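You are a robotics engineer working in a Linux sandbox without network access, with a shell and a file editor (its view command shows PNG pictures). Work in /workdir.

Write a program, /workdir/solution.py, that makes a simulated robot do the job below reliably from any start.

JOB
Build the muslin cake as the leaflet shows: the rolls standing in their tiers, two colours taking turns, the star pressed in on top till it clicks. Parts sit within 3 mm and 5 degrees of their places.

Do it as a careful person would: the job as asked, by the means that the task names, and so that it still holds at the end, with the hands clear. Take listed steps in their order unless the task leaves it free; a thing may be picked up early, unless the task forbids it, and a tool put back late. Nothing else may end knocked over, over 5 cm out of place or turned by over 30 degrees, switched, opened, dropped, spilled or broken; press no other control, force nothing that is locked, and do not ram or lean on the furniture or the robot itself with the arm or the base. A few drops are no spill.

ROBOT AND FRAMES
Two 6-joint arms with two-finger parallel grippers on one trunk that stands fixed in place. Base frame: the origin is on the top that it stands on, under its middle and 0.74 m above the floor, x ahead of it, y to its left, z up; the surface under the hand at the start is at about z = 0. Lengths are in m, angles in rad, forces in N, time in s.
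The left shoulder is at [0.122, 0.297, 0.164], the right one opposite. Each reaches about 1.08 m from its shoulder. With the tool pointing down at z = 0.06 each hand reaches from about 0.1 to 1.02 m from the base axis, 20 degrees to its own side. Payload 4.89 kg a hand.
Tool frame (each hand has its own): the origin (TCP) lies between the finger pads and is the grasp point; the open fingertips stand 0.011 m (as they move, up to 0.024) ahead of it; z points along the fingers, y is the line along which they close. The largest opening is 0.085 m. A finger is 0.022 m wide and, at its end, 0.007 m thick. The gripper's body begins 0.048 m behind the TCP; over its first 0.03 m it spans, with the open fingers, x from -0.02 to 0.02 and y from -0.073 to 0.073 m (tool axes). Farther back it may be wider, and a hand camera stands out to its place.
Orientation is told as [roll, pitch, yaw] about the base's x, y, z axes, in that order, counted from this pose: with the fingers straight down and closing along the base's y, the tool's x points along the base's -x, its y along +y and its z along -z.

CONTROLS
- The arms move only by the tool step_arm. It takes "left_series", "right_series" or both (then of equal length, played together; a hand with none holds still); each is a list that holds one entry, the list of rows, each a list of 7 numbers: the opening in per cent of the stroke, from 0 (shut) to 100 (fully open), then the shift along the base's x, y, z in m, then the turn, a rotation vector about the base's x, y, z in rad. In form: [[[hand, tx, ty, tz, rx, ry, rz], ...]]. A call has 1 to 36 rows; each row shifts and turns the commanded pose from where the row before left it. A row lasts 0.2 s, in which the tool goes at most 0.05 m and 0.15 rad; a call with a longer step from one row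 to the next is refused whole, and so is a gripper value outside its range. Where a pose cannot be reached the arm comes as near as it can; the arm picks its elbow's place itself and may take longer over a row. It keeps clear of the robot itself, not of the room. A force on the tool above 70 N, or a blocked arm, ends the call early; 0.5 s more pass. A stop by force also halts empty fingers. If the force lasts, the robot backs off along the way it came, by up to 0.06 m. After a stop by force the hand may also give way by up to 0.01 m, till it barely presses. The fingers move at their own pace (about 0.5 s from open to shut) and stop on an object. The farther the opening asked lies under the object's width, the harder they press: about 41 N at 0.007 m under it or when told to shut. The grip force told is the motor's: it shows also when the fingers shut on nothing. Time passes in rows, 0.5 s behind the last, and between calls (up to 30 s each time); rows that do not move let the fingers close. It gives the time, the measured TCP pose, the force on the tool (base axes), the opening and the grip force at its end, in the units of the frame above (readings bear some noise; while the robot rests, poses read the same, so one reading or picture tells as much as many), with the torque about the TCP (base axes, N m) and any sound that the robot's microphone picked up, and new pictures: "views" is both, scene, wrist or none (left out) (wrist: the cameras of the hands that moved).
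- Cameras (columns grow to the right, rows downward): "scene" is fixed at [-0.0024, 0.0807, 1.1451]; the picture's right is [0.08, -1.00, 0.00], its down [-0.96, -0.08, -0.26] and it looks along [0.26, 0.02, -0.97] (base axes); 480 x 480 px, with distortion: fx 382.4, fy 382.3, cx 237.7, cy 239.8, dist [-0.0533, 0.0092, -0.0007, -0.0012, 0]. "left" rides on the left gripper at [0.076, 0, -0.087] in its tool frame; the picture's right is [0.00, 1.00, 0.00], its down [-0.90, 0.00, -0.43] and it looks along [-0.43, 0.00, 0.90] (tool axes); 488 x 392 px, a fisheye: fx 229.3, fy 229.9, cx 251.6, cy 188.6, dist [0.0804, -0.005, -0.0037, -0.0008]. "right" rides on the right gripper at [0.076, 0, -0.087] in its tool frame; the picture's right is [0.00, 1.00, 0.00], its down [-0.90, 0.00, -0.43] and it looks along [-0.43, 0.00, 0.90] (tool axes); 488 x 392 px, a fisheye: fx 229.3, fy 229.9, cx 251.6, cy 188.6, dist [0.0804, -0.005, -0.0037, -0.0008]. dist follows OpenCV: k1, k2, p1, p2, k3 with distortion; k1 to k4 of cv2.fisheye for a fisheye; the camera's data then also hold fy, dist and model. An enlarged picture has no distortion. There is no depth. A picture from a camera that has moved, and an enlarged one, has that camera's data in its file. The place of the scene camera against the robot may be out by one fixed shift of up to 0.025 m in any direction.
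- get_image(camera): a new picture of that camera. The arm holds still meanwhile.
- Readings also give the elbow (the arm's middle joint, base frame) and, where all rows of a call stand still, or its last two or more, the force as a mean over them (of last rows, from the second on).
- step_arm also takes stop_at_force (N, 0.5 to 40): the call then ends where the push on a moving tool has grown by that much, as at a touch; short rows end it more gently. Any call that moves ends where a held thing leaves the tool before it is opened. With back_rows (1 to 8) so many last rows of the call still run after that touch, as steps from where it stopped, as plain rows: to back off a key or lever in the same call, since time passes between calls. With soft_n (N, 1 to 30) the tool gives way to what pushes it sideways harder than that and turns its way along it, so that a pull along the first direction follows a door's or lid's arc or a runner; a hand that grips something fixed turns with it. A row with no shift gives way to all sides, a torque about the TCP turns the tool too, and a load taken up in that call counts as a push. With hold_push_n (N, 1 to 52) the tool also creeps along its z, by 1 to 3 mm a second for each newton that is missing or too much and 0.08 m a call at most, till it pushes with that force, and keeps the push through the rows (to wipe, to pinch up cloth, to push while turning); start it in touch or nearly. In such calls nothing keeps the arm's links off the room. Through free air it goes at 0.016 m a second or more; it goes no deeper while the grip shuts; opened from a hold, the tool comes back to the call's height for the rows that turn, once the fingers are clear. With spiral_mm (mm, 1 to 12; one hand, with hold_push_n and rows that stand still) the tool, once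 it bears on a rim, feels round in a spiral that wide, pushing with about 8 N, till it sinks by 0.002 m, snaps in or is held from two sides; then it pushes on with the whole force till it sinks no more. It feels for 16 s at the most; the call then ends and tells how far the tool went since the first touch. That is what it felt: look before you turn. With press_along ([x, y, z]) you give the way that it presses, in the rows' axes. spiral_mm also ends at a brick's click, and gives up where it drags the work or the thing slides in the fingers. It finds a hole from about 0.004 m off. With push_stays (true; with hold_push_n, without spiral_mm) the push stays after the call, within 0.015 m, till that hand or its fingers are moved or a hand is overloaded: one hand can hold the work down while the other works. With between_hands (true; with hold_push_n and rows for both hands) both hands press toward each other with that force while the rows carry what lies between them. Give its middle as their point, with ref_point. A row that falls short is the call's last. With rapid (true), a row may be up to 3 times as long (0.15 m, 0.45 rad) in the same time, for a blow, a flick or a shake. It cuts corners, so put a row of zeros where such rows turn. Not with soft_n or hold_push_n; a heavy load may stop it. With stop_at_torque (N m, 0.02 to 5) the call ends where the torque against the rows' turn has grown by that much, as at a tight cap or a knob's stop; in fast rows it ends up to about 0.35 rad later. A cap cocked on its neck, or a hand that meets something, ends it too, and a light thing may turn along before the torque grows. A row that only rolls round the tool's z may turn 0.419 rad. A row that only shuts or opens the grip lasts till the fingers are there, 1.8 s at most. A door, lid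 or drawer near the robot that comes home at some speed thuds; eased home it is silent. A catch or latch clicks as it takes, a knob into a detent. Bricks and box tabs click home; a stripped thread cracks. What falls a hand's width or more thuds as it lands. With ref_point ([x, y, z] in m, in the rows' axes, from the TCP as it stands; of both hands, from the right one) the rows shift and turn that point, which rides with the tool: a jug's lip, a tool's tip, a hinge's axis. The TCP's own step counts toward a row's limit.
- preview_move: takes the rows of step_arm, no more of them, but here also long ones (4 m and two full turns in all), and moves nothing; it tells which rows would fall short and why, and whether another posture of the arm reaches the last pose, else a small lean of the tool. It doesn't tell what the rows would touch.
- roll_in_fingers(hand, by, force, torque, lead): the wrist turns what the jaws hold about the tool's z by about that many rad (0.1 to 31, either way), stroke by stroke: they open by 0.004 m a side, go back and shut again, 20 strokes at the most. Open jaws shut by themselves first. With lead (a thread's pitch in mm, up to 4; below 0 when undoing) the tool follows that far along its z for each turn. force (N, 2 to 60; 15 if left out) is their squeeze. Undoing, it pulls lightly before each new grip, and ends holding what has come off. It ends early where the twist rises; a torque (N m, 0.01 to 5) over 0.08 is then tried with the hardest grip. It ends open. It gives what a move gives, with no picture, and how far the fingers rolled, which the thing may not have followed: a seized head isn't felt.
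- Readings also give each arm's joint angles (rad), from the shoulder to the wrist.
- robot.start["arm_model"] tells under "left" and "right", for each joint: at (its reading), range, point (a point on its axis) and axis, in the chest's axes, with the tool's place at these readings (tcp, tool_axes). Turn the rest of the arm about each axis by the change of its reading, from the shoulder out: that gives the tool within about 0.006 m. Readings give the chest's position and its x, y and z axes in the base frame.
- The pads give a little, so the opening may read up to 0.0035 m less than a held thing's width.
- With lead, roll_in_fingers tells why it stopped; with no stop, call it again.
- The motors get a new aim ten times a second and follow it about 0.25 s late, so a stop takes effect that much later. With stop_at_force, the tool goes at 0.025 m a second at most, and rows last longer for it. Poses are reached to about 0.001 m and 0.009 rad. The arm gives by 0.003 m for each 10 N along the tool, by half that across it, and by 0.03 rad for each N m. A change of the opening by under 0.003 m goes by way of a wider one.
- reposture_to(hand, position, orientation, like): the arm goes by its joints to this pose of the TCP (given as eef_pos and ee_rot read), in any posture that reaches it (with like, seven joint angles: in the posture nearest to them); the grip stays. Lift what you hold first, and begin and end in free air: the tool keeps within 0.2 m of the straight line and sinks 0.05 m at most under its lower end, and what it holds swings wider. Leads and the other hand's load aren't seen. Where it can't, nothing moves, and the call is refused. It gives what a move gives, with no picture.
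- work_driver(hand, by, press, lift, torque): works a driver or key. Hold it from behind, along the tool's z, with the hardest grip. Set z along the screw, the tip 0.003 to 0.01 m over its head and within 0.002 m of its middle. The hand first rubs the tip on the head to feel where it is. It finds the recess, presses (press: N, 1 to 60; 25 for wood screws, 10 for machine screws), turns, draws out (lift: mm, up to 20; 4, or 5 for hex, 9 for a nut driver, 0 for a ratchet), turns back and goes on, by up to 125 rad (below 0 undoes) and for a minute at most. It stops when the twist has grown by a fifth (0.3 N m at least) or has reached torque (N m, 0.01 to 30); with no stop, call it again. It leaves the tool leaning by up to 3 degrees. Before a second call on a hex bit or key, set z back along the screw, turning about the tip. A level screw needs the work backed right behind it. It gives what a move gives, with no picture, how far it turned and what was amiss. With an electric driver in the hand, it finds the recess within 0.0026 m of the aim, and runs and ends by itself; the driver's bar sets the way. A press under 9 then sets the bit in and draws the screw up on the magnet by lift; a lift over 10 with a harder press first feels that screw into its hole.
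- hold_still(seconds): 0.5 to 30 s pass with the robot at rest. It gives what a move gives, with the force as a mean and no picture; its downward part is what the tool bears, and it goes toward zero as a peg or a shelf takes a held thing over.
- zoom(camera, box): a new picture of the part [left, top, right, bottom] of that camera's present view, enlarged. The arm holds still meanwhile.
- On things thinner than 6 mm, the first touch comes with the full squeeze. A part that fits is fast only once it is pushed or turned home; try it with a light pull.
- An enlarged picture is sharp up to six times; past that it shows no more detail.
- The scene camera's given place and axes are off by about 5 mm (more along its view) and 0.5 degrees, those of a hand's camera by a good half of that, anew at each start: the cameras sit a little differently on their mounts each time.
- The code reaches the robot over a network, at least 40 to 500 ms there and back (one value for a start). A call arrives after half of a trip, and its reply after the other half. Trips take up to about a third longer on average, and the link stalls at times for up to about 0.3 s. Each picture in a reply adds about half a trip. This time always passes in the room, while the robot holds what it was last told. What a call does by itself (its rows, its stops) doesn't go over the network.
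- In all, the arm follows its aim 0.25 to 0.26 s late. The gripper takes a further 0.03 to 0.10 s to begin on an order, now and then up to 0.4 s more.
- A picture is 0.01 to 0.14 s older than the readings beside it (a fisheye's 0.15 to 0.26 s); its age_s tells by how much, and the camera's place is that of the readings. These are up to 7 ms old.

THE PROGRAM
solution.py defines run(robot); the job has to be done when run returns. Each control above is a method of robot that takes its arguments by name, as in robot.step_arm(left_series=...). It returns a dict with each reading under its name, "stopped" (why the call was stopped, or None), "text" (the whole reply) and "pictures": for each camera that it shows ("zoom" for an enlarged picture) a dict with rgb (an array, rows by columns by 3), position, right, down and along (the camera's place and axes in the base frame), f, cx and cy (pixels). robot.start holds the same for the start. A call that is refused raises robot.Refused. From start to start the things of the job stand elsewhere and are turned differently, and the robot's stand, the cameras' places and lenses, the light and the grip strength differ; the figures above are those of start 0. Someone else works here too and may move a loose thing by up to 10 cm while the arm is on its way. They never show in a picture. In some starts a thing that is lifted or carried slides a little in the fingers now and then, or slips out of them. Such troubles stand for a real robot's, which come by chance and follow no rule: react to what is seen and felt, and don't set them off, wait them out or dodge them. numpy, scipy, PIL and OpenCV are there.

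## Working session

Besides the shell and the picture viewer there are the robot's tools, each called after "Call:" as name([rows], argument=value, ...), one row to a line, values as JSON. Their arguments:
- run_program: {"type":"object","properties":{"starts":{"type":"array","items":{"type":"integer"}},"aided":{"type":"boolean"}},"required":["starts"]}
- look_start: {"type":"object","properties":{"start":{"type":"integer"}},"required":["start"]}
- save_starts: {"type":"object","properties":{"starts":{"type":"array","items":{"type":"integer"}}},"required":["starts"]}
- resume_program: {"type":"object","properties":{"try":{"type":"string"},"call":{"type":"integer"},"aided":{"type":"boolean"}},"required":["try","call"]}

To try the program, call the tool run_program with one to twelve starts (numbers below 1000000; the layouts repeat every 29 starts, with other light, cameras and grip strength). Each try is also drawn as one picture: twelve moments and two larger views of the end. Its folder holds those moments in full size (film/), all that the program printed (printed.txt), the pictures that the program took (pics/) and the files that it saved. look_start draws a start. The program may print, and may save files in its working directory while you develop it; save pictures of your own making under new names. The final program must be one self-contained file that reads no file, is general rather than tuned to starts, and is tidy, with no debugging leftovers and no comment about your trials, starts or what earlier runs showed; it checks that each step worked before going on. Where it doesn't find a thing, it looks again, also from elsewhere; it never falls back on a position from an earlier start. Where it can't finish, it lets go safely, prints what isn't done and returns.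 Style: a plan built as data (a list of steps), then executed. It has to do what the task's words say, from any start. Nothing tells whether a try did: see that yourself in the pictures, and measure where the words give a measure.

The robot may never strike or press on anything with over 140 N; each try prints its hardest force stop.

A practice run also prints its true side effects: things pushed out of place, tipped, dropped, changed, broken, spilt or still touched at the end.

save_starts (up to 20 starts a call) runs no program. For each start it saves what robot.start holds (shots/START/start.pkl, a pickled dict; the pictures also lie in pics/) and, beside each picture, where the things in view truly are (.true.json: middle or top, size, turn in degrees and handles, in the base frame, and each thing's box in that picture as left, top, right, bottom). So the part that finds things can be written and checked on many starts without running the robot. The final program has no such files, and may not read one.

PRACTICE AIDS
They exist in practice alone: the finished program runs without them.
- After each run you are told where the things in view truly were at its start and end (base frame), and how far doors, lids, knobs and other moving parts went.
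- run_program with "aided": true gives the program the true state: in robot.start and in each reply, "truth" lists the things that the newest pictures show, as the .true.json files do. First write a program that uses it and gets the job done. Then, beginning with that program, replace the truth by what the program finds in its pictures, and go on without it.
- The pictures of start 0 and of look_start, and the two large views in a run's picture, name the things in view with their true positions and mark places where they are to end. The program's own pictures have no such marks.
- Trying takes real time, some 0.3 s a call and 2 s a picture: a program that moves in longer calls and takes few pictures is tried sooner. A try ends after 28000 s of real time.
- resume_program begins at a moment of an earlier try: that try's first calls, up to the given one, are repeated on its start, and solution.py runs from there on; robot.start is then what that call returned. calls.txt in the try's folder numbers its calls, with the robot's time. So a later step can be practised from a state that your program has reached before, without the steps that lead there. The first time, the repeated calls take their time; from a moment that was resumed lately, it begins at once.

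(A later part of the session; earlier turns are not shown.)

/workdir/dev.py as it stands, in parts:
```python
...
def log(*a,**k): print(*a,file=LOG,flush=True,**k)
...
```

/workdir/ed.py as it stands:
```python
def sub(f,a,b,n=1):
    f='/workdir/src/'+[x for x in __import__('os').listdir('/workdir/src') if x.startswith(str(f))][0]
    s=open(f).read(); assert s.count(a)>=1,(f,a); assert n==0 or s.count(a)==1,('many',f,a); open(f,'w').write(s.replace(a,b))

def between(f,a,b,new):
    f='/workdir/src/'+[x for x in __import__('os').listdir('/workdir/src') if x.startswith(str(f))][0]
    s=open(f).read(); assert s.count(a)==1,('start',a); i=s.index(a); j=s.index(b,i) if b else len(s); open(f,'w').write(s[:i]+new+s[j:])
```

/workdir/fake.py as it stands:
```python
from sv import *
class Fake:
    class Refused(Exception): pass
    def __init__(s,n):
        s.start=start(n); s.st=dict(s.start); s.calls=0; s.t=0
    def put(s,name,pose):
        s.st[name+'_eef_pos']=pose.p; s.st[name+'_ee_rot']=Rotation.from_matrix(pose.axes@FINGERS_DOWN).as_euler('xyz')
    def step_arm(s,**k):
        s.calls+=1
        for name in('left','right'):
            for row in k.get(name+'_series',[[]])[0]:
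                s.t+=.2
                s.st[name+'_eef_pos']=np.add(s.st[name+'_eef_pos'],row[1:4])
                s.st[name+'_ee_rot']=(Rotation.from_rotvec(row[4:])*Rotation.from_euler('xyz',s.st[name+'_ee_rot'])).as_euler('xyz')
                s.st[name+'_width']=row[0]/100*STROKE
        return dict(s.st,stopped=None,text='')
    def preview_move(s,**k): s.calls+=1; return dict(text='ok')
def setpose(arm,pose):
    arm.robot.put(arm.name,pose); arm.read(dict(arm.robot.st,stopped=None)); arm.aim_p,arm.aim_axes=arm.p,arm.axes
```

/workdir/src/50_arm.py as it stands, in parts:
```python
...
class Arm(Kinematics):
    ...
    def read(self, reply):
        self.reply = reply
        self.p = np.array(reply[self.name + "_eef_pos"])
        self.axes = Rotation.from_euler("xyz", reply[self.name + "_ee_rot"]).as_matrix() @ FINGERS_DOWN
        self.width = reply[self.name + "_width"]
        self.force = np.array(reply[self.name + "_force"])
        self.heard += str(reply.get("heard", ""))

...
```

```bash
cd /workdir && cat src/50_arm.py src/60_room.py
```

```text
# ------------------------------------------------------------------- moving

ROW_SHIFT, ROW_TURN, MOST_ROWS = 0.04, 0.14, 36
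TUCKED = 0.3
TOUCH = 3.0


def eased(rows):
    """Shares of a way, row by row, with a gentle start and end."""
    if rows <= 1:
        return np.ones(1)
    steps = np.r_[0.4, np.ones(int(np.ceil(max(rows - 1.4, 0)))), 0.7, 0.3]
    return np.cumsum(steps) / steps.sum()


def straight(a, b, pace=ROW_SHIFT):
    """Poses row by row from a to b."""
    swing, tip = wrap(b.yaw - a.yaw), b.lean - a.lean
    rows = max(np.linalg.norm(b.p - a.p) / pace, np.hypot(swing, tip) / ROW_TURN)
    return [Pose(a.p + s * (b.p - a.p), a.yaw + s * swing, a.lean + s * tip) for s in eased(rows)]


class Arm(Kinematics):
    """Moves one arm and reads its sensors."""

    def __init__(self, robot, name):
        super().__init__(robot.start, name)
        self.robot, self.name = robot, name
        self.lens = robot.start["pictures"][name]
        self.mount, self.tint = np.zeros(6), np.ones(3)
        self.opening = STROKE
        self.load, self.heard = None, ""
        self.read(robot.start)
        self.aim_p, self.aim_axes = self.p, self.axes

    def read(self, reply):
        self.reply = reply
        self.p = np.array(reply[self.name + "_eef_pos"])
        self.axes = Rotation.from_euler("xyz", reply[self.name + "_ee_rot"]).as_matrix() @ FINGERS_DOWN
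        self.width = reply[self.name + "_width"]
        self.force = np.array(reply[self.name + "_force"])
        self.heard += str(reply.get("heard", ""))

    @property
    def held(self):
        """The part in the hand, as it stands in the room."""
        return self.load.held_in(self.p, self.axes)

    @property
    def pose(self):
        across, closing, along = self.aim_axes.T
        return Pose(self.aim_p, np.arctan2(-closing[0], closing[1]), np.arctan2(across[2], -along[2]))

    def is_at(self, pose):
        return np.linalg.norm(self.p - pose.p) < 0.004 and np.linalg.norm(turn_between(self.axes, pose.axes)) < 0.03

    def rows(self, poses):
        p, axes, rows = self.aim_p, self.aim_axes, []
        for pose in poses:
            row = [100 * self.opening / STROKE, *(pose.p - p), *turn_between(axes, pose.axes)]
            rows.append([float(value) for value in row])
            p, axes = pose.p, pose.axes
        return {self.name + "_series": [rows]}

    def follow(self, poses, **options):
        """Goes through the poses; tells whether it came to the last one."""
        for first in range(0, len(poses), MOST_ROWS):
            part = poses[first:first + MOST_ROWS]
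            self.read(self.robot.step_arm(**self.rows(part), **options))
            self.aim_p, self.aim_axes = part[-1].p, part[-1].axes
            astray = (self.reply["stopped"] or np.linalg.norm(self.p - self.aim_p) > 0.0035
                      or np.linalg.norm(turn_between(self.axes, self.aim_axes)) > 0.03)
            if astray:
                self.aim_p, self.aim_axes = self.p, self.axes
            if self.load and self.width < self.opening + 0.002:
                lost, self.load = self.held, None
                raise Setback(f"the {lost} slipped out of the fingers", lost.foot)
            if astray:
                return False
        return True

    def go(self, pose, pace=ROW_SHIFT, **options):
        """Moves straight to a pose; tells whether it came there."""
        for _ in range(3):
            if self.follow(straight(self.pose, pose, pace), **options):
                return True
            if self.reply["stopped"]:
                break
        return False

    def feel(self, pose):
        """Moves straight to a pose, unless it touches something on the way."""
        return self.go(pose, 0.005, stop_at_force=TOUCH)

    def slide(self, by, force):
        """Moves by so much, giving way to what guides the tool aside, unless it lands on something."""
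        self.follow(straight(self.pose, self.pose.shifted(by), 0.003), stop_at_force=force, soft_n=1.5)
        self.aim_p, self.aim_axes = self.p, self.axes

    def settle(self, pose, point, tolerance):
        """Corrects the aim till a point of the tool is over where this pose puts it."""
        for share in (0.9, 0.7, 0.5, 0.5):
            miss = (pose.p + pose.axes @ point - self.p - self.axes @ point) * [1, 1, 0]
            if np.linalg.norm(miss) < tolerance:
                break
            self.follow([self.pose.shifted(share * miss)])

    def set_opening(self, opening):
        self.opening = round(float(np.clip(opening, 0, STROKE)), 4)
        self.follow([self.pose])

    def allowed(self, poses):
        """Asks the robot whether it would follow this way."""
        picks = np.unique(np.linspace(0, len(poses) - 1, MOST_ROWS).round().astype(int))
        try:
            reply = self.robot.preview_move(**self.rows([poses[i] for i in picks]))
        except self.robot.Refused:
            return True
        return "short" not in reply["text"]

    def swing(self, a, b):
        """Poses row by row from a to b: a straight line, but round the arm's own foot."""
        ends = []
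        for pose in (a, b):
            facing = self.facing_in(pose)
            angle = facing + wrap(bearing(pose.p - self.base) - facing)
            ends.append([angle, apart(pose.p, self.base), pose.p[2],
                         facing + wrap(pose.yaw - facing) - angle, pose.lean])
        s = np.linspace(0, 1, 60)
        angle, radius, z, yaw, lean = np.linspace(*ends, len(s)).T
        arc = np.clip(abs(angle[-1] - angle[0]), 1e-4, 2.5)
        chord = np.sin(arc) / (np.sin((1 - s) * arc) / radius[0] + np.sin(s * arc) / radius[-1])
        radius = np.maximum(chord, np.minimum(radius, TUCKED))
        way = np.c_[self.base[0] + radius * np.cos(angle), self.base[1] + radius * np.sin(angle), z,
                    yaw + angle, lean]
        step = np.diff(way, axis=0)
        time = np.r_[0, np.cumsum(1e-6 + np.maximum(np.linalg.norm(step[:, :3], axis=1) / ROW_SHIFT,
                                                    np.linalg.norm(step[:, 3:], axis=1) / ROW_TURN))]
        rows = np.column_stack([np.interp(eased(time[-1]) * time[-1], time, column) for column in way.T])
        return [Pose(row[:3], row[3], row[4]) for row in rows]

    def camera(self):
        """The view that the camera would have now, without taking a picture."""
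        along, right = self.axes @ turn([0, -CAMERA_DIP, 0])[:, 2], self.axes[:, 1]
        return dict(self.lens, position=self.p + self.axes @ CAMERA, right=right, along=along,
                    down=np.cross(along, right))

    def picture(self, points=None):
        """A new picture: the whole view, or an enlarged one that takes in these points."""
        if points is None:
            return self.robot.get_image(camera=self.name)["pictures"][self.name]
        uv = View(self.camera(), self.mount).pixels(points).reshape(-1, 2)
        size = np.array(self.lens["rgb"].shape[1::-1])
        half = int(np.clip(np.ptp(uv, axis=0).max() / 2, 41, size.min() / 2 - 1))
        u, v = np.clip((uv.min(0) + uv.max(0)) / 2, half, size - half).astype(int).tolist()
        return self.robot.zoom(camera=self.name, box=[u - half, v - half, u + half, v + half])["pictures"]["zoom"]

    def station(self, outward, reach, z, roll=0.0, lean=0.0):
        """A pose told from the arm's own foot, alike for both arms in the mirror."""
        facing = -self.side * outward
        return Pose(self.ahead(facing, reach, z), facing - self.side * roll, lean)

    def body(self, pose):
        """All of the arm's balls."""
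        return np.vstack([self.column, carried(hand_balls(self.opening), pose), *(self.links(pose) or ())])


# ------------------------------------------------------------------ the room

PARKINGS = [(1.6, 0.42, 0.42), (2.5, 0.28, 0.5), (0.8, 0.26, 0.52), (0.0, 0.24, 0.55)]
# By how much the berths may shrink, step by step, for a way that must be gone.
GIVES = (0.0, 0.006, 0.012)


class Clearance:
    """Tells how much room one arm has to spare in a pose, with the other standing as given."""

    def __init__(self, room, arm, parking=None, without=None, give=0.0, grown=False):
        other = room.other(arm)
        self.room, self.arm, self.give = room, arm, give
        self.other = other.body(parking or other.pose)
        pillars = [pillar for thing in room.loose + room.cake if thing is not without for pillar in thing.pillars()]
        self.pillars = np.vstack([np.reshape(pillars, (-1, 4)), room.clutter])
        self.span = room.grown_span(arm) if grown else room.span(arm)

    def room_gap(self, body):
        x, y, z, radius = body.T
        low, high = body.min(0) - 0.16, body.max(0) + 0.16
        near = self.pillars[((self.pillars[:, :2] > low[:2]) & (self.pillars[:, :2] < high[:2])).all(1)
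                            & (self.pillars[:, 3] > low[2])]
        gaps = [(self.room.wall - x - radius).min(), pillar_gap(body, near) if len(near) else 1.0]
        for edge, middle, _ in self.room.leaflets:
            face = z * np.cos(LEAFLET_SLOPE) - (x - edge) * np.sin(LEAFLET_SLOPE)
            sides = abs(y - middle) - LEAFLET_WIDTH / 2 - 0.005
            gaps.append((np.max([face, sides, z - LEAFLET_LENGTH * np.sin(LEAFLET_SLOPE)], 0) - radius).min() - 0.006)
        return min(gaps)

    def __call__(self, pose, opening=STROKE, berth=WIDE_BERTH, load=None):
        """The least of all gaps, less what each should be; load is given as balls in the tool frame."""
        links = self.arm.links(pose)
        if links is None or not self.span[0] <= self.arm.facing_in(pose) <= self.span[1]:
            return -1.0
        hand = carried(hand_balls(opening), pose)
        lowest = (hand[:, 2] - hand[:, 3]).min()
        if load is not None:
            hand = np.vstack([hand, carried(load, pose)])
        moving = np.vstack([hand, links[1]])
        gaps = (self.room_gap(np.vstack(links)[3:]) - LINK_BERTH, ball_gap(moving, MAST) - 0.005,
                ball_gap(hand, links[0]) - 0.022, ball_gap(hand, self.arm.column) - 0.015,
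                ball_gap(moving, self.other[:4]) - 0.02,
                ball_gap(np.vstack([moving, links[0]]), self.other[4:]) - 0.045)
        return min(lowest - 0.002, self.room_gap(hand) - berth, min(gaps) + self.give)


class Room:
    """What is known to stand where, and the ways of the arms through it."""

    def __init__(self, robot):
        self.arms = [Arm(robot, "left"), Arm(robot, "right")]
        self.loose, self.cake, self.leaflets = [], [], []
        self.clutter = np.zeros((0, 4))
        self.wall = max(0.66, *(arm.p[0] + 0.07 for arm in self.arms))

    def other(self, arm):
        return self.arms[arm is self.arms[0]]

    def span(self, arm):
        """The bearings between which an arm can turn without its shoulder meeting a tall part."""
        pillars = [pillar for thing in self.loose + self.cake for pillar in thing.pillars()]
        return arm.swivel(arm.facing_in(arm.pose), [pillar for pillar in pillars if pillar[3] > UNDER_SHOULDER])

    def grown_span(self, arm):
        """The bearings that will be left to an arm that works at the finished cake."""
        if not self.cake:
            return self.span(arm)
        middle = self.cake[0].foot
        ends = arm.swivel(wrap(arm.facing(middle)), [[*middle[:2], BOARD.rim_in, 1.0]])
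        return np.clip(ends, *self.span(arm))

    def view(self, arm, picture, without=None):
        robot = np.vstack([MAST] + [each.body(each.pose) for each in self.arms])
        parts = self.cake + [each.held for each in self.arms if each.load and each.load is not without]
        return View(picture, arm.mount, arm.tint, robot, [part for part in parts if part is not without])

    def look(self, arm):
        return self.view(arm, arm.picture())

    def zoom(self, arm, centre, radius, without=None):
        """An enlarged view of a ball of the room; the part to be measured is not taken to hide anything."""
        outline = circle(centre, radius, View(arm.camera()).axes[:, 2], 12)
        return self.view(arm, arm.picture(outline), without)

    def ways(self, arm, goal, start=None, load=None, without=None, give=0.0):
        """Free ways to a pose, the plainest first: up, across and down, if need be with a detour."""
        clearance, start, load = Clearance(self, arm, None, without, give), start or arm.pose, load or arm.load
        load = load.balls() if load else None

        def free(poses, berth, least=0.0):
            halves = [Pose((a.p + b.p) / 2, a.yaw + wrap(b.yaw - a.yaw) / 2, (a.lean + b.lean) / 2)
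                      for a, b in zip(poses, poses[1:])]
            return all(clearance(pose, arm.opening, berth, load) >= least for pose in poses + halves)

        least = min(0.0, *(clearance(pose, arm.opening, NARROW_BERTH, load) - 0.002 for pose in (start, goal)))
        for stops in self.routes(arm, start, goal) if clearance(goal, arm.opening, NARROW_BERTH) > -0.02 else ():
            up, down = straight(start, stops[0]), straight(stops[-1], goal)
            if free(up, NARROW_BERTH, least) and free(down, NARROW_BERTH, least):
                over = [pose for a, b in zip(stops, stops[1:]) for pose in arm.swing(a, b)]
                if free(over, WIDE_BERTH - give, max(least, -0.01)):
                    yield (up if abs(stops[0].p[2] - start.p[2]) > 1e-3 else []) + over + (
                        down if abs(stops[-1].p[2] - goal.p[2]) > 1e-3 else [])

    @staticmethod
    def routes(arm, start, goal):
        """The corners of ways to try: level ones, then ones by way of points spread over the arm's range."""
        high = max(start.p[2], goal.p[2])
        for z in np.arange(high, max(high + 0.01, 0.46), 0.03):
            yield [start.at_height(z), goal.at_height(z)]
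        first, last = (-arm.side * arm.facing_in(pose) for pose in (start, goal))
        for share, reach, z, rise, fall in Halton(5, scramble=False).random(60)[1:]:
            via = arm.station(first + share * (last - first), 0.26 + 0.3 * reach, 0.24 + 0.24 * z)
            yield [start.at_height(start.p[2] + rise * (via.p[2] - start.p[2])), via,
                   goal.at_height(goal.p[2] + fall * (via.p[2] - goal.p[2]))]

    def try_travel(self, arm, goal, gives=GIVES[:1]):
        """Moves an arm to a pose by a free way; tells whether it came there."""
        for _ in range(3):
            if arm.is_at(goal):
                break
            ways = (way for give in gives for way in itertools.islice(self.ways(arm, goal, give=give), 8))
            way = next(filter(arm.allowed, ways), None)
            if way is None:
                break
            if not arm.follow(way) and arm.reply["stopped"]:
                raise Setback(f"the {arm.name} arm was stopped: {arm.reply['stopped']}", arm.p)
        return arm.is_at(goal)

    def travel(self, arm, goal):
        if not self.try_travel(arm, goal, GIVES):
            raise Setback(f"the {arm.name} arm has no free way")

    def parkings(self, arm):
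        """Where an arm may wait, the best place first."""
        low, high = sorted(-arm.side * np.array(self.span(arm)))
        first, last = sorted(-arm.side * np.array(self.grown_span(arm)))
        return [arm.station(np.clip(np.clip(outward, first + 0.05, last - 0.05), low + 0.05, high - 0.05), reach, z)
                for outward, reach, z in PARKINGS]

    def park(self, arm):
        return any(self.try_travel(arm, parking, GIVES) for parking in self.parkings(arm))

    def make_way(self, arm, parking):
        """Parks the other arm as given, if need be after this one; tells whether that could be done."""
        other = self.other(arm)
        return self.try_travel(other, parking) or (self.park(arm) and self.try_travel(other, parking, GIVES))

    def free_spots(self, arm, thing):
        """Places where an arm could set a part down, those with much room near the cake first."""
        clearance = Clearance(self, arm, without=thing)
        middle, ys = self.cake[0].foot, [part.foot[1] for part in self.loose + self.cake]
        keep_off = [(middle, BOARD.radius + 0.07), (thing.middle, 0.08), (MAST[0], 0.17)]
        keep_off += [(each.base, 0.245 + thing.shape.radius) for each in self.arms]
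        spots = []
        for spot in itertools.product(np.arange(0.14, 0.52, 0.02), np.arange(min(*ys, -0.3), max(*ys, 0.3), 0.02), [0]):
            if (all(apart(spot, place) > distance for place, distance in keep_off) and apart(spot, arm.base) < 0.85
                    and clearance.span[0] < arm.facing(spot) < clearance.span[1]):
                gap = clearance.room_gap(np.array([[*spot[:2], 0.01, thing.shape.radius]]))
                cost = apart(spot, middle) + 0.3 * apart(spot, thing.middle) - 5 * min(gap, 0.06)
                spots += [(cost, spot)] * bool(gap > 0.025)
        return [np.array(spot) for _, spot in sorted(spots)]
```

```bash
cd /workdir && cat src/70_lookout.py dev.py mkdev.sh build.sh lg.sh
```

```text
# ------------------------------------------------------------- looking round

# Outward angle, reach, roll and lean of the poses from which each arm surveys the table.
SURVEY = [(-1.2, 0.5, 0, -0.3), (-1.0, 0.3, 0, -0.3), (-0.4, 0.4, -1.5, -0.3), (-0.2, 0.4, -1.5, 0.7),
          (0.4, 0.33, 0, 0.35), (0.4, 0.4, 1.5, -0.3), (1.0, 0.5, 1.5, -0.3), (1.2, 0.5, 0, 0.7),
          (1.2, 0.5, -1.5, -0.3), (1.8, 0.3, -1.5, -0.3), (1.8, 0.3, -1.5, 0.35)]
FOOT_SURVEY = [(0.42, -0.7), (0.3, -0.6), (0.24, -0.2)]
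SURVEY_HEIGHT = 0.33
TABLE = np.array([[-0.12, -1.15], [0.76, 1.15]])
SURE = {Roll: 0.55, Tray: 0.75, Star: 9.0}

Vantage = namedtuple("Vantage", "pose sight")


class Lookout:
    """Finds the parts and keeps the room's list of them true."""

    def __init__(self, room):
        self.room = room
        self.arm = room.arms[0]
        self.first_views, self.refuted, self.sweeps = {}, [], 0

    def vantages(self, point, distance, leans=(-0.25, 0.1, 0.45, 0.8)):
        """The arm and parking that can best look at a point, and the poses to look from."""
        room, choices = self.room, []
        ahead = CAMERA + distance * turn([0, 0.2 - CAMERA_DIP, 0])[:, 2]
        poses = [pose_with(ahead, point, yaw, lean) for yaw in np.arange(12) * np.pi / 6 for lean in leans]
        for arm in room.arms:
            parking = room.parkings(room.other(arm))[0]
            clearance = Clearance(room, arm, parking)
            found = [Vantage(pose, (point - pose.p - pose.axes @ CAMERA) / distance)
                     for pose in poses if clearance(pose, berth=0.04) > 0.005]
            choices.append((len(found) * (2 if arm is self.arm else 1), arm, parking, found))
        return sorted(choices, key=lambda choice: -choice[0])

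    def tour(self, arm, parking, vantages, count, first=-UP):
        """Visits a few vantages that differ most, beginning with the one that looks most nearly along first."""
        def marks(vantage):
            return np.r_[vantage.sight, 0.25 * heading(vantage.pose.yaw)]

        def merit(vantage):
            effort = 0.03 * abs(wrap(vantage.pose.yaw - arm.pose.yaw))
            if not visited:
                return vantage.sight @ first - effort
            return min(np.linalg.norm(marks(vantage) - marks(other)) for other in visited) - effort

        visited, left = [], list(vantages)
        if not left or not self.room.make_way(arm, parking):
            return
        self.arm = arm
        while left and len(visited) < count:
            vantage = left.pop(np.argmax([merit(each) for each in left]))
            if self.room.try_travel(arm, vantage.pose):
                visited.append(vantage)
                yield arm

    def visit(self, point, distance, count, first=-UP, **choice):
        for farther in (1.0, 1.35, 1.8):
            _, arm, parking, vantages = self.vantages(point, farther * distance, **choice)[0]
            if len(vantages) >= 2 * count:
                break
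        return self.tour(arm, parking, vantages, count, first)

    def check_feet(self):
        """Looks round each arm's foot before it first turns: its shoulder would hit a tall part there."""
        room = self.room
        for arm in room.arms:
            outward, views = -arm.side * arm.facing_in(arm.pose), []
            for reach, lean in FOOT_SURVEY:
                room.travel(arm, arm.station(outward, reach, SURVEY_HEIGHT, 0.0, lean))
                views.append(room.look(arm))
            arm.tint, self.first_views[arm] = table_tint(views), views
            scan = Scan([View(view.picture, arm.mount, arm.tint, view.robot) for view in views],
                        arm.base - 0.25, arm.base + 0.25)
            room.loose = self.likeliest([claim for claim in self.claims(scan) if claim.score > 0.25
                                         and apart(claim.middle, arm.base) < 0.2], room.loose)

    def sweep(self):
        """Pictures of the whole table, for each arm's camera; each time from other places."""
        room, views = self.room, {}
        change, self.sweeps = (0.0, 1.0, -0.8)[self.sweeps % 3], self.sweeps + 1
        for arm in room.arms:
            room.park(arm)
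        for arm in room.arms:
            views[arm] = self.first_views.pop(arm, [])
            for outward, reach, roll, lean in SURVEY[::-1]:
                pose = arm.station(outward + 0.2 * change, reach + 0.04 * change,
                                   SURVEY_HEIGHT + 0.04 * (len(room.cake) > 13), roll, lean)
                if room.try_travel(arm, pose):
                    views[arm].append(room.look(arm))
            room.park(arm)
            arm.tint = table_tint(views[arm])
        return views

    def survey(self):
        """Looks over the whole table; the first time, it also finds how the cameras sit."""
        room, views = self.room, self.sweep()

        def scan():
            return Scan([View(view.picture, arm.mount, arm.tint, view.robot, view.parts)
                         for arm in room.arms for view in views[arm]], *TABLE)

        if not room.leaflets or not all(arm.mount.any() for arm in room.arms):
            room.leaflets = scan().leaflets()
            room.wall = max([edge + 0.19 for edge, _, _ in room.leaflets] or [room.wall])
            room.loose = self.likeliest(self.claims(scan()))
            self.calibrate()
        self.take_stock(scan())

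    def calibrate(self):
        trays = [thing for thing in self.room.loose if isinstance(thing.shape, Tray)]
        for arm in self.room.arms:
            choices = [(min(len(vantages), 30) * tray.score, tray, parking, vantages) for tray in trays
                       for _, each, parking, vantages in self.vantages(tray.along(0.04), 0.25) if each is arm]
            for _, tray, parking, vantages in sorted(choices, key=lambda choice: -choice[0]):
                if arm.mount.any():
                    break
                views = [self.room.zoom(arm, tray.along(tray.shape.rim_top), tray.shape.rim_out + 0.025)
                         for _ in self.tour(arm, parking, vantages, 5)]
                mount, miss = fit_mount(views, tray)
                if miss < 0.8:
                    arm.mount = mount

    def claims(self, scan):
        """What looks like a part and is neither robot, leaflet nor cake."""
        room = self.room

        def possible(claim):
            x, y, _ = claim.middle
            return (all(apart(claim.middle, arm.base) > 0.08 for arm in room.arms) and np.hypot(x, y) > 0.055
                    and all(x < edge or abs(y - middle) > LEAFLET_WIDTH / 2 for edge, middle, _ in room.leaflets)
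                    and x < room.wall - 0.03 and not any(claim.overlaps(part) for part in room.cake))

        return [claim for claim in scan.claims() if possible(claim)]

    def lacking(self, claim, known):
        """Whether a part of this kind is still unaccounted for, and the place is not taken."""
        count = next(count for *kind, count in KIT if tuple(kind) == claim.kind)
        held = [arm.load for arm in self.room.arms if arm.load]
        same = [thing for thing in known + held + self.room.cake if thing.kind == claim.kind]
        return len(same) < count and not any(claim.overlaps(thing) for thing in known)

    def likeliest(self, claims, known=()):
        known = list(known)
        for claim in claims:
            if self.lacking(claim, known):
                known.append(claim)
        return known

    def take_stock(self, scan):
        """Replaces what was believed about the scanned area; whatever is doubtful gets a closer look."""
        room, claims = self.room, self.claims(scan)

        def matches(a, b):
            return a.kind == b.kind and a.upright == b.upright and apart(a.middle, b.middle) < 0.008

        def promise(claim):
            remote = min([apart(claim.middle, thing.middle) for thing in known + room.cake], default=0.0)
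            return claim.score - 0.5 * max(remote - 0.2, 0) - 0.15 * any(matches(claim, old) for old in self.refuted)

        believed = [thing for thing in room.loose if thing.sure]
        known = [thing for thing in believed
                 if not scan.covers(thing.middle) or any(matches(claim, thing) for claim in claims)]
        known = self.likeliest([claim for claim in claims if claim.upright and claim.colour != "white"
                                and claim.score > SURE[type(claim.shape)]], known)
        claims = sorted(claims + [thing for thing in believed if thing not in known], key=promise, reverse=True)
        room.loose = self.likeliest(claims, known)
        for check, patience in ((self.standing, 6), (self.lying, 3)):
            misses = Counter()
            for claim in claims:
                if misses[claim.kind] < patience and self.lacking(claim, known):
                    found = check(claim)
                    known = self.likeliest([found] if found else [], known)
                    if not found:
                        misses[claim.kind] += 1
                        self.refuted.append(claim)
        room.loose = [replace(thing, sure=True) for thing in known]
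        inside = ((room.clutter[:, :2] > (scan.x.min(), scan.y.min()))
                  & (room.clutter[:, :2] < (scan.x.max(), scan.y.max()))).all(1)
        clutter = [cell for cell in scan.clutter()
                   if all(apart(cell, (x, y)) > radius + 0.02
                          for thing in known + room.cake for x, y, radius, _ in thing.pillars())]
        room.clutter = np.vstack([room.clutter[~inside], np.reshape(clutter, (-1, 4))])

    def standing(self, claim):
        """The part as a close look shows it, if it stands upright there."""
        thing = replace(claim, foot=claim.middle * [1, 1, 0], axis=UP)
        if claim.shape is STAR:
            views = [self.room.zoom(arm, thing.along(STAR.middle), 0.05)
                     for arm in self.visit(thing.along(STAR.middle), 0.22, 2, heading(0) - UP, leans=(-0.25, 0.1))]
            return fit_star(views, thing) if len(views) == 2 else None
        for arm in self.visit(thing.top, 0.24, 1):
            view = self.room.zoom(arm, thing.top, thing.shape.radius + 0.035)
            return fit_roll(view, thing, 0.03) if isinstance(thing.shape, Roll) else fit_tray(view, thing, 0.02)
        return None

    def lying(self, claim):
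        """The roll as a look at one of its ends shows it, if it lies there."""
        if not isinstance(claim.shape, Roll):
            return None
        middle = claim.middle * [1, 1, 0] + claim.shape.radius * UP
        axis = heading(0) if claim.upright else claim.axis
        for sight in (axis, -axis, np.cross(UP, axis)):
            for arm in self.visit(middle, 0.25, 1, sight - 0.5 * UP, leans=(-0.6, -0.4)):
                found = fit_lying_roll(self.room.zoom(arm, middle, 0.075), claim)
                if found:
                    return found
        return None

    def look_round(self, place):
        """Takes stock of the table round a place."""
        point = place * [1, 1, 0]
        views = [self.room.look(arm) for arm in self.visit(point, 0.36, 4, leans=(-0.1, 0.2, 0.45))]
        if len(views) > 1:
            self.take_stock(Scan(views, point - 0.16, point + 0.16))


# ---- development wrapper
import time, pickle, traceback
LOG=open('log.txt','w'); T0=time.process_time()
def log(*a,**k): print(*a,file=LOG,flush=True,**k)
def mm(v): return np.round(np.asarray(v,float)*1e3,1).tolist()
def show(x):
    if isinstance(x,Thing): return f"<{x} {mm(x.foot)} ax{np.round(np.degrees(x.axis[:2]),1).tolist()} s{x.score:.2f}>"
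    if isinstance(x,Pose): return f"P({mm(x.p)},{x.yaw:.2f},{x.lean:.2f})"
    if isinstance(x,Move): return f"M({x.merit*1e3:.1f},{x.arm.name},park{mm(x.parking.p)},{show(x.grip)},{x.seat and (round(float(x.seat.yaw),2),x.seat.offset)})"
    if isinstance(x,(tuple,list)): return '('+', '.join(show(y) for y in x[:25])+')'
    if isinstance(x,np.ndarray): return str(mm(x))
    return str(x)[:60]
TRUTH=[[],None]
def true(t):
    if not isinstance(t,Thing) or not TRUTH[0]: return ''
    x=min(TRUTH[0],key=lambda x:np.linalg.norm(x['centre']-t.middle)+5*abs(x['size'][2]-t.shape.height)*0)
    d=t.middle-x['centre']; A=TRUTH[1]
    return f"T{mm(d)} cam{mm([d@heading(A),d@heading(A+np.pi/2)])} tilt {x['tilt']} yaw {x['yaw']}"+(f" {x['name']} {x['size']}" if t.shape is STAR or np.linalg.norm(d)>.01 else '')
def trace(owner,name,args=()):
    f=owner[name] if isinstance(owner,dict) else getattr(owner,name)
    def g(*a,**k):
        t=time.process_time(); r=f(*a,**k); log(' ',name,*[show(a[i]) for i in args],'->',show(r),'%.1fs'%(time.process_time()-t),true(r or a[1]) if args else ''); return r
    if isinstance(owner,dict): owner[name]=g
    else: setattr(owner,name,g)
for n in ('fit_shifted_roll','fit_roll','fit_tray','fit_star','fit_lying_roll','fit_mount'): trace(globals(),n,(1,))
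trace(Builder,'choose')
_follow=Arm.follow
def follow(self,poses,**o):
    try: return _follow(self,poses,**o)
    finally:
        g=poses[-1]; r=self.reply
        log('    mv',NCALL[0],self.name[0],len(poses),show(g),'err',mm(self.p-g.p),np.round(turn_between(g.axes,self.axes)*1e3).astype(int).tolist(),'F',np.round(self.force,1).tolist(),'w',mm(self.width),*o,r['stopped'] or '',{k:v for k,v in r.items() if not k.startswith(('left','right','chest')) and k not in('text','pictures','stopped','clock','truth')} or '', r['text'].replace('\n',' | ') if 'spiral_mm' in o else '')
Arm.follow=follow
_attempt=Builder.attempt
def attempt(self,step):
    log('==',step.words,'clock',self.room.arms[0].reply.get('clock'),self.room.arms[1].reply.get('clock'),'cpu %.0f'%(time.process_time()-T0),'wall %.0f'%(time.time()-W0))
    r=_attempt(self,step)
    if step.shape is None: log('loose',*[show(t) for t in self.room.loose+self.room.cake],sep='\n   '); log('leaflets',self.room.leaflets,len(self.room.clutter))
    return r
Builder.attempt=attempt
_init=Setback.__init__
def init(self,*a): _init(self,*a); log('!! SETBACK',a)
Setback.__init__=init
PICS=[]
_view=Room.view
def view(self,arm,picture,without=None):
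    v=_view(self,arm,picture,without); log('    pic',NCALL[0],arm.name,'zoom' if not v.fisheye else 'wide')
    PICS.append(dict(call=NCALL[0],arm=arm.name,pic=dict(picture,rgb=cv2.imencode('.png',picture['rgb'])[1]),mount=arm.mount,tint=arm.tint,robot=v.robot,parts=[(t.shape.name,t.colour,t.foot,t.axis) for t in v.parts],p=arm.p,axes=arm.axes,load=arm.load and (arm.load.shape.name,arm.load.colour,arm.load.foot,arm.load.axis),truth=TRUTH[0]))
    return v
Room.view=view
NCALL=[0]
class Counting:
    def __init__(self,r): self.r=r
    def __getattr__(self,n):
        f=getattr(self.r,n)
        if n in('start','Refused'): return f
        def g(**k):
            NCALL[0]+=1; r=f(**k)
            if r.get('truth') is not None and r.get('pictures'): TRUTH[:]=[r['truth'] if isinstance(r['truth'],list) else r['truth']['things'],bearing(list(r['pictures'].values())[0]['along'])]
            if n=='preview_move' and 'short' in r['text']: log('    preview',r['text'][-230:])
            return r
        return g
_run=run
def run(robot):
    global W0; W0=time.time()
    try: _run(Counting(robot))
    except BaseException: log(traceback.format_exc()); print(traceback.format_exc()[-600:])
    log('end cpu %.0f'%(time.process_time()-T0),'wall %.0f'%(time.time()-W0))
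    pickle.dump(PICS,open('views.pkl','wb'))
#!/bin/sh
cd /workdir && ./build.sh && cat lib.py dev.py > solution.py && python3 -m pyflakes lib.py 2>/dev/null; python3 -c "import lib"
#!/bin/sh
cd /workdir && cat src/*.py > ${1:-lib.py}
#!/bin/sh
# lg.sh RUN FROM TO : compact log between two patterns, without survey moves
sed -n "/$2/,/$3/p" /workdir/runs/$1/log.txt | grep -v "pic " | grep -v ",330.0\]\|,420.0\]\|,370.0\]" | sed 's/stop_at_force/sf/; s/stopped in row \([0-9]*\).*the force on the tool changed.*/STOP\1/; s/^ *//; s/, /,/g; s/ax\[0.0,0.0\] //g' | cut -c1-${4:-170}
```

```bash
cd /workdir && python3 - <<'E'
from ed import sub
sub(80,"""        for choosy, spot in itertools.product((True, False), spots):
""","""        for choosy, spot in [(True, spot) for spot in spots[:40]] + [(False, spot) for spot in spots]:
""")
E
cat sim.py | head -70; cat t_ly.py; free -m
```

```text
# plan-only simulator: perfect motion and sight
import sys,time,pickle
from fake import *
import lib
class World(Fake):
    def step_arm(s,**k):
        for name in('left','right'):
            for row in k.get(name+'_series',[[]])[0]:
                if np.linalg.norm(row[1:4])>.05 or np.linalg.norm(row[4:])>.15: print('   ROW TOO LONG',np.round(row,3))
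        r=super().step_arm(**k)
        for a in s.B.room.arms:
            shapes=[a.load.shape] if a.load else [t.shape for t in s.B.room.loose if np.linalg.norm(t.along(grip_top(t.shape)-.012)-r[a.name+'_eef_pos'])<.035 or (not t.upright and np.linalg.norm(t.middle-r[a.name+'_eef_pos'])<.035)]
            if shapes: r[a.name+'_width']=max(r[a.name+'_width'],grip_width(shapes[0])-.0005)
        r['heard']='snap' if s.B.room.arms and any(a.load and a.load.shape is STAR and a.held.foot[2]<.215 for a in s.B.room.arms) else ''
        return r
Builder.measure=lambda self,arm,thing,reach: thing
Builder.sight_cake=lambda self,arm: None
Builder.check_grip=lambda self,arm: None
Builder.find_cake=lambda self: None
Builder.let_go=lambda self: None
Lookout.look_round=lambda self,place: None
Lookout.survey=lambda self: None
SH={'cake board':BOARD,'rolled muslin':MUSLIN,'rolled face cloth':CLOTH,'rolled sock':SOCK,'wide cake tier':WIDE,'narrow cake tier':NARROW}
def layout(s,seed=0,lying=0):
    rng=np.random.default_rng(seed*100+s); T=[]
    shift=np.r_[rng.uniform(-.03,.03),rng.uniform(-.1,.1),0]*(seed>0); flip=np.array([1,-1 if seed%4==3 else 1,1])
    for x in truth(s):
        t=Thing(SH[x['name']],'wood',(np.array(x['centre'])*[1,1,0]+shift)*flip,UP,1.,sure=True)
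        if x['tilt']>45: t.axis=heading(np.radians(x['yaw']-90)); t.foot=t.foot+t.shape.radius*UP-t.shape.height/2*t.axis
        T.append(t)
    b=T[0].foot; ys=[t.foot[1] for t in T]
    edge=max([t.foot[0]+t.shape.radius for t in T if abs(t.foot[1]-b[1])<.21]+[.47])+.02
    def ok(p,sh,me=None): return (all(apart(p,t.middle)>t.shape.radius+sh.radius+.025 for t in T if t is not me) and apart(p,(0,0))>.09
        and min(apart(p,(.06,.42)),apart(p,(.06,-.42)))>(.13 if sh is STAR else .11 if isinstance(sh,Roll) else .24))
    def spot(sh,me=None):
        while True:
            lo,hi=(min(ys),b[1]) if (sh is SOCK)==(flip[1]>0) else (b[1],max(ys))
            p=np.array([rng.uniform(.08,edge-.03),rng.uniform(lo-.02,hi+.02),0])
            if ok(p,sh,me): return p
    for t in T[1:]:
        if seed and min(apart(t.middle,(.06,.42)),apart(t.middle,(.06,-.42)))<(.11 if isinstance(t.shape,Roll) else .24) or apart(t.middle,(0,0))<.08: t.foot=t.foot+(spot(t.shape,t)-t.middle)*[1,1,0]
    for shape,n in((MUSLIN,6),(CLOTH,6),(SOCK,5),(WIDE,1),(NARROW,1),(STAR,1)):
        while sum(t.shape is shape for t in T)<n: T.append(Thing(shape,'wood',spot(shape),UP,1.,rng.uniform(0,np.pi),True))
        cols=rng.permutation([c for sh,c,k in KIT if sh is shape for _ in range(k)])
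        for t,c in zip([t for t in T if t.shape is shape],cols): t.colour=str(c)
    for t in rng.choice([t for t in T if isinstance(t.shape,Roll) and t.upright],lying,replace=False):
        m=t.foot; t.axis=heading(rng.uniform(0,6.28)); t.foot=m+t.shape.radius*UP-t.shape.height/2*t.axis
    return T,[np.array([edge,b[1],.3])]
def make(s,seed=0,lying=0):
    W=World(s); B=W.B=Builder(W,make_plan()); R=B.room; T,R.leaflets=layout(s,seed,lying); R.cake,R.loose=T[:1],T[1:]; R.wall=max(R.leaflets[0][0]+.19,.7)
    for a in R.arms: setpose(a,a.station(0.2,.35,.4))
    for a in R.arms: setpose(a,R.parkings(a)[0])
    return B
def play(s,seed=0,lying=0):
    t0=time.process_time(); B=make(s,seed,lying); B.robot.relays=0; sd=B.set_down
    def counted(*a): B.robot.relays+=1; return sd(*a)
    B.set_down=counted; res='ok'
    lib.TRIES=3
    for i,step in enumerate(make_plan()[2:]):
        if not B.attempt(step):
            res='FAIL '+step.words; del B.set_down; B.robot.start=None; B.plan=None
            for a in B.room.arms: a.lens=None; a.reply={}
            B.robot.st.pop('pictures',None)
            pickle.dump((B,i+2),open(f'/tmp/fail_{s}_{seed}_{lying}.pkl','wb')); break
    print(s,seed,lying,'board',np.round(B.room.cake[0].foot[:2],2),res,"ph %.0f"%np.degrees(B.phase),"relays",B.robot.relays,'sim %.0f cpu %.0f'%(B.robot.t,time.process_time()-t0),flush=True)
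def revive(name):
    B,i=pickle.load(open(f'/tmp/fail_{name}.pkl','rb')); K={s.name:s for s,_,_ in KIT}
    for t in B.room.loose+B.room.cake+[a.load for a in B.room.arms if a.load]: t.shape=K[t.shape.name]
    return B,make_plan()[i]
if __name__=='__main__':
from t_dbg import *
B,step=revive(sys.argv[1]); R=B.room
for t in [t for t in R.loose if t.kind==(step.shape,step.colour)]:
  print(t.middle,t.axis)
  for a in R.arms:
    cl=Clearance(R,a,R.parkings(R.other(a))[0],t)
    for g in B.grips(t,0.,.022,(0.,))[::2]:
        print(a.name,P(g),[parts(cl,g.backed(k),.047,NARROW_BERTH) for k in (0,.03,.065)])
               total        used        free      shared  buff/cache   available
Mem:            3991         343        3576          13         292        3648
Swap:              0           0           0
```

```bash
cd /workdir && python3 - <<'E'
s=open('dev.py').read()
s=s.replace("""    log('end cpu %.0f'%(time.process_time()-T0),'wall %.0f'%(time.time()-W0))""","""    import resource
    log('end cpu %.0f'%(time.process_time()-T0),'wall %.0f'%(time.time()-W0),'maxrss MB',resource.getrusage(resource.RUSAGE_SELF).ru_maxrss//1024)""")
open('dev.py','w').write(s)
E
(timeout 500 python3 sim.py 8,0,0 16,0,0 2>&1 | tail -5) ; ./mkdev.sh
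```

```text
8 0 0 board [0.25 0.  ] ok ph 0 relays 1 sim 520 cpu 13
16 0 0 board [ 0.18 -0.19] ok ph -20 relays 11 sim 614 cpu 56
```

Call:
run_program(starts=[8,16,2,0], aided=true)

```text
start 8: the program ran to its end; ended at 1276 s after 664 calls; force stops 0; side effects: none; picture: runs/016_start8/film.png
truly, at the start (base frame, m): cake board middle [0.252, 0.004, 0.059], turned -95.0 degrees; rolled muslin middle [0.233, 0.174, 0.038], turned -122.0 degrees; rolled muslin middle [0.233, 0.249, 0.038], turned 104.0 degrees; rolled muslin middle [0.394, 0.446, 0.038], turned -177.0 degrees; rolled muslin middle [0.003, 0.187, 0.038], turned 2.0 degrees; rolled muslin middle [0.214, 0.342, 0.038], turned -90.0 degrees; rolled muslin middle [0.148, 0.216, 0.038], turned 134.0 degrees; wide cake tier middle [0.402, 0.253, 0.04], turned -1.0 degrees; rolled face cloth middle [0.403, -0.069, 0.029], turned -28.0 degrees; rolled face cloth middle [0.327, -0.372, 0.029], turned 148.0 degrees; rolled face cloth middle [0.216, -0.412, 0.016], turned 107.0 degrees; rolled face cloth middle [0.26, -0.21, 0.029], turned -4.0 degrees; rolled face cloth middle [0.398, -0.28, 0.029], turned -167.0 degrees; rolled face cloth middle [0.377, -0.438, 0.029], turned 119.0 degrees; narrow cake tier middle [0.445, 0.084, 0.025], turned -90.0 degrees; rolled sock middle [0.471, -0.159, 0.022], turned -175.0 degrees
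truly, at the end (base frame, m): cake board middle [0.252, 0.004, 0.059], turned -95.0 degrees; rolled muslin middle [0.297, 0.005, 0.062], turned -140.0 degrees; rolled muslin middle [0.207, 0.004, 0.062], turned 100.0 degrees; rolled muslin middle [0.23, 0.042, 0.062], turned -180.0 degrees; rolled muslin middle [0.229, -0.035, 0.062], turned -169.0 degrees; rolled muslin middle [0.274, 0.043, 0.062], turned 131.0 degrees; wide cake tier middle [0.252, 0.004, 0.141], turned -1.0 degrees; rolled face cloth middle [0.286, 0.005, 0.134], turned -30.0 degrees; rolled face cloth middle [0.217, 0.004, 0.134], turned 145.0 degrees; rolled face cloth middle [0.234, -0.025, 0.134], turned 128.0 degrees; rolled face cloth middle [0.268, 0.034, 0.134], turned -7.0 degrees; rolled face cloth middle [0.235, 0.034, 0.134], turned -171.0 degrees; rolled face cloth middle [0.27, -0.026, 0.134], turned 117.0 degrees; narrow cake tier middle [0.252, 0.004, 0.189], turned -90.0 degrees; rolled sock middle [0.232, -0.009, 0.19], turned -172.0 degrees; rolled sock middle [0.275, 0.006, 0.19], turned -50.0 degrees
The cake is built.

start 16: the program ran to its end; ended at 1705 s after 824 calls; force stops 0; side effects: none; picture: runs/016_start16/film.png
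truly, at the start (base frame, m): cake board middle [0.176, -0.19, 0.059], turned -155.0 degrees; rolled muslin middle [0.267, 0.129, 0.038], turned 73.0 degrees; rolled muslin middle [0.265, 0.316, 0.038], turned -43.0 degrees; rolled muslin middle [0.091, 0.001, 0.038], turned 31.0 degrees; rolled muslin middle [0.386, 0.313, 0.038], turned 159.0 degrees; rolled muslin middle [0.292, 0.014, 0.038], turned -56.0 degrees; rolled muslin middle [0.379, 0.12, 0.038], turned 106.0 degrees; wide cake tier middle [0.566, 0.194, 0.04], turned 158.0 degrees; rolled face cloth middle [0.206, -0.397, 0.029], turned 83.0 degrees; rolled face cloth middle [0.524, -0.506, 0.029], turned 93.0 degrees; rolled face cloth middle [0.379, -0.098, 0.029], turned -23.0 degrees; rolled face cloth middle [0.393, -0.325, 0.029], turned -37.0 degrees; rolled face cloth middle [0.389, -0.569, 0.029], turned 150.0 degrees; rolled face cloth middle [0.33, -0.363, 0.029], turned 153.0 degrees; narrow cake tier middle [0.483, -0.165, 0.025], turned -74.0 degrees; rolled sock middle [0.479, -0.287, 0.022], turned 179.0 degrees
truly, at the end (base frame, m): cake board middle [0.176, -0.19, 0.059], turned -155.0 degrees; rolled muslin middle [0.21, -0.161, 0.062], turned 80.0 degrees; rolled muslin middle [0.169, -0.145, 0.062], turned -37.0 degrees; rolled muslin middle [0.134, -0.175, 0.062], turned 23.0 degrees; rolled muslin middle [0.141, -0.22, 0.062], turned 154.0 degrees; rolled muslin middle [0.185, -0.235, 0.062], turned -64.0 degrees; rolled muslin middle [0.219, -0.206, 0.062], turned 113.0 degrees; wide cake tier middle [0.176, -0.189, 0.141], turned 157.0 degrees; rolled face cloth middle [0.144, -0.177, 0.134], turned 88.0 degrees; rolled face cloth middle [0.209, -0.201, 0.134],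 turned 100.0 degrees; rolled face cloth middle [0.202, -0.167, 0.134], turned -15.0 degrees; rolled face cloth middle [0.17, -0.156, 0.134], turned -30.0 degrees; rolled face cloth middle [0.183, -0.223, 0.134], turned 157.0 degrees; rolled face cloth middle [0.15, -0.211, 0.134], turned 119.0 degrees; narrow cake tier middle [0.176, -0.189, 0.189], turned -74.0 degrees; rolled sock middle [0.159, -0.172, 0.19], turned 175.0 degrees
move the parts that the cake would cut off: the pink sock is not where it was
The cake is built.

start 2: the program ran to its end; ended at 1305 s after 660 calls; force stops 0; side effects: none; picture: runs/016_start2/film.png
truly, at the start (base frame, m): cake board middle [0.32, -0.03, 0.059], turned -90.0 degrees; rolled muslin middle [0.293, 0.356, 0.038], turned -51.0 degrees; rolled muslin middle [0.076, 0.154, 0.038], turned -71.0 degrees; rolled muslin middle [0.34, 0.26, 0.038], turned -80.0 degrees; rolled muslin middle [0.221, 0.118, 0.038], turned -35.0 degrees; rolled muslin middle [0.256, 0.247, 0.038], turned -116.0 degrees; rolled muslin middle [0.479, -0.029, 0.038], turned 157.0 degrees; wide cake tier middle [0.443, 0.202, 0.04], turned -88.0 degrees; rolled face cloth middle [0.169, -0.048, 0.029], turned 15.0 degrees; rolled face cloth middle [0.25, -0.268, 0.029], turned 155.0 degrees; rolled face cloth middle [0.115, -0.183, 0.029], turned -43.0 degrees; rolled face cloth middle [0.31, -0.189, 0.029], turned -23.0 degrees; rolled face cloth middle [0.431, -0.242, 0.029], turned -57.0 degrees; rolled face cloth middle [0.379, -0.161, 0.029], turned -86.0 degrees; narrow cake tier middle [0.531, -0.354, 0.025], turned 4.0 degrees; rolled sock middle [0.313, -0.349, 0.022], turned 12.0 degrees
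truly, at the end (base frame, m): cake board middle [0.32, -0.03, 0.059], turned -90.0 degrees; rolled muslin middle [0.298, -0.069, 0.062], turned -55.0 degrees; rolled muslin middle [0.343, -0.068, 0.062], turned -71.0 degrees; rolled muslin middle [0.298, 0.009, 0.062], turned -83.0 degrees; rolled muslin middle [0.276, -0.03, 0.062], turned -38.0 degrees; rolled muslin middle [0.365, -0.03, 0.062], turned -118.0 degrees; rolled muslin middle [0.342, 0.009, 0.062], turned 154.0 degrees; wide cake tier middle [0.321, -0.03, 0.141], turned -87.0 degrees; rolled face cloth middle [0.355, -0.028, 0.134], turned 15.0 degrees; rolled face cloth middle [0.337, -0.059, 0.134], turned 153.0 degrees; rolled face cloth middle [0.304, -0.061, 0.134], turned -46.0 degrees; rolled face cloth middle [0.287, -0.029, 0.134], turned -26.0 degrees; rolled face cloth middle [0.304, 0.0, 0.134], turned -60.0 degrees; rolled face cloth middle [0.337, 0.0, 0.134], turned -86.0 degrees; narrow cake tier middle [0.321, -0.03, 0.189], turned 4.0 degrees; rolled sock middle [0.302, -0.016, 0.19], turned 32.0 degrees
The cake is built.

start 0: the program ran to its end; ended at 1092 s after 706 calls; force stops 0; side effects: none; picture: runs/016_start0/film.png
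truly, at the start (base frame, m): cake board middle [0.186, 0.093, 0.059], turned -16.0 degrees; rolled muslin middle [0.345, 0.318, 0.038], turned -23.0 degrees; rolled muslin middle [0.343, 0.42, 0.038], turned -41.0 degrees; rolled muslin middle [0.461, 0.068, 0.038], turned -128.0 degrees; rolled muslin middle [0.37, 0.553, 0.038], turned 33.0 degrees; rolled muslin middle [0.165, 0.381, 0.038], turned 91.0 degrees; rolled muslin middle [0.345, 0.165, 0.038], turned 171.0 degrees; wide cake tier middle [0.503, 0.311, 0.04], turned -86.0 degrees; rolled face cloth middle [0.141, -0.077, 0.029], turned -113.0 degrees; rolled face cloth middle [0.249, -0.127, 0.029], turned 33.0 degrees; rolled face cloth middle [0.326, -0.187, 0.029], turned 165.0 degrees; rolled face cloth middle [0.169, -0.149, 0.029], turned 67.0 degrees; rolled face cloth middle [0.212, -0.326, 0.029], turned 123.0 degrees; rolled face cloth middle [0.351, 0.099, 0.029], turned -47.0 degrees; narrow cake tier middle [0.485, -0.043, 0.025], turned 51.0 degrees; rolled sock middle [0.351, -0.104, 0.022], turned -43.0 degrees
truly, at the end (base frame, m): cake board middle [0.187, 0.095, 0.059], turned -16.0 degrees; rolled muslin middle [0.164, 0.134, 0.062], turned -25.0 degrees; rolled muslin middle [0.142, 0.095, 0.062], turned -30.0 degrees; rolled muslin middle [0.231, 0.094, 0.062], turned -131.0 degrees; rolled muslin middle [0.209, 0.056, 0.062], turned 34.0 degrees; rolled muslin middle [0.164, 0.056, 0.062], turned 11.0 degrees; rolled muslin middle [0.208, 0.133, 0.062], turned 168.0 degrees; wide cake tier middle [0.186, 0.095, 0.141], turned -85.0 degrees; rolled face cloth middle [0.22, 0.096, 0.134], turned -116.0 degrees; rolled face cloth middle [0.152, 0.096, 0.134], turned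 30.0 degrees; rolled face cloth middle [0.169, 0.125, 0.134], turned 162.0 degrees; rolled face cloth middle [0.203, 0.063, 0.134], turned 64.0 degrees; rolled face cloth middle [0.169, 0.065, 0.134], turned -105.0 degrees; rolled face cloth middle [0.203, 0.124, 0.134], turned -50.0 degrees; narrow cake tier middle [0.186, 0.095, 0.189], turned 51.0 degrees; rolled sock middle [0.167, 0.109, 0.19], turned -38.0 degrees
stand muslin 5 (blue) in the board: the fingers touched something on their way down to the blue muslin
The cake is built.
```

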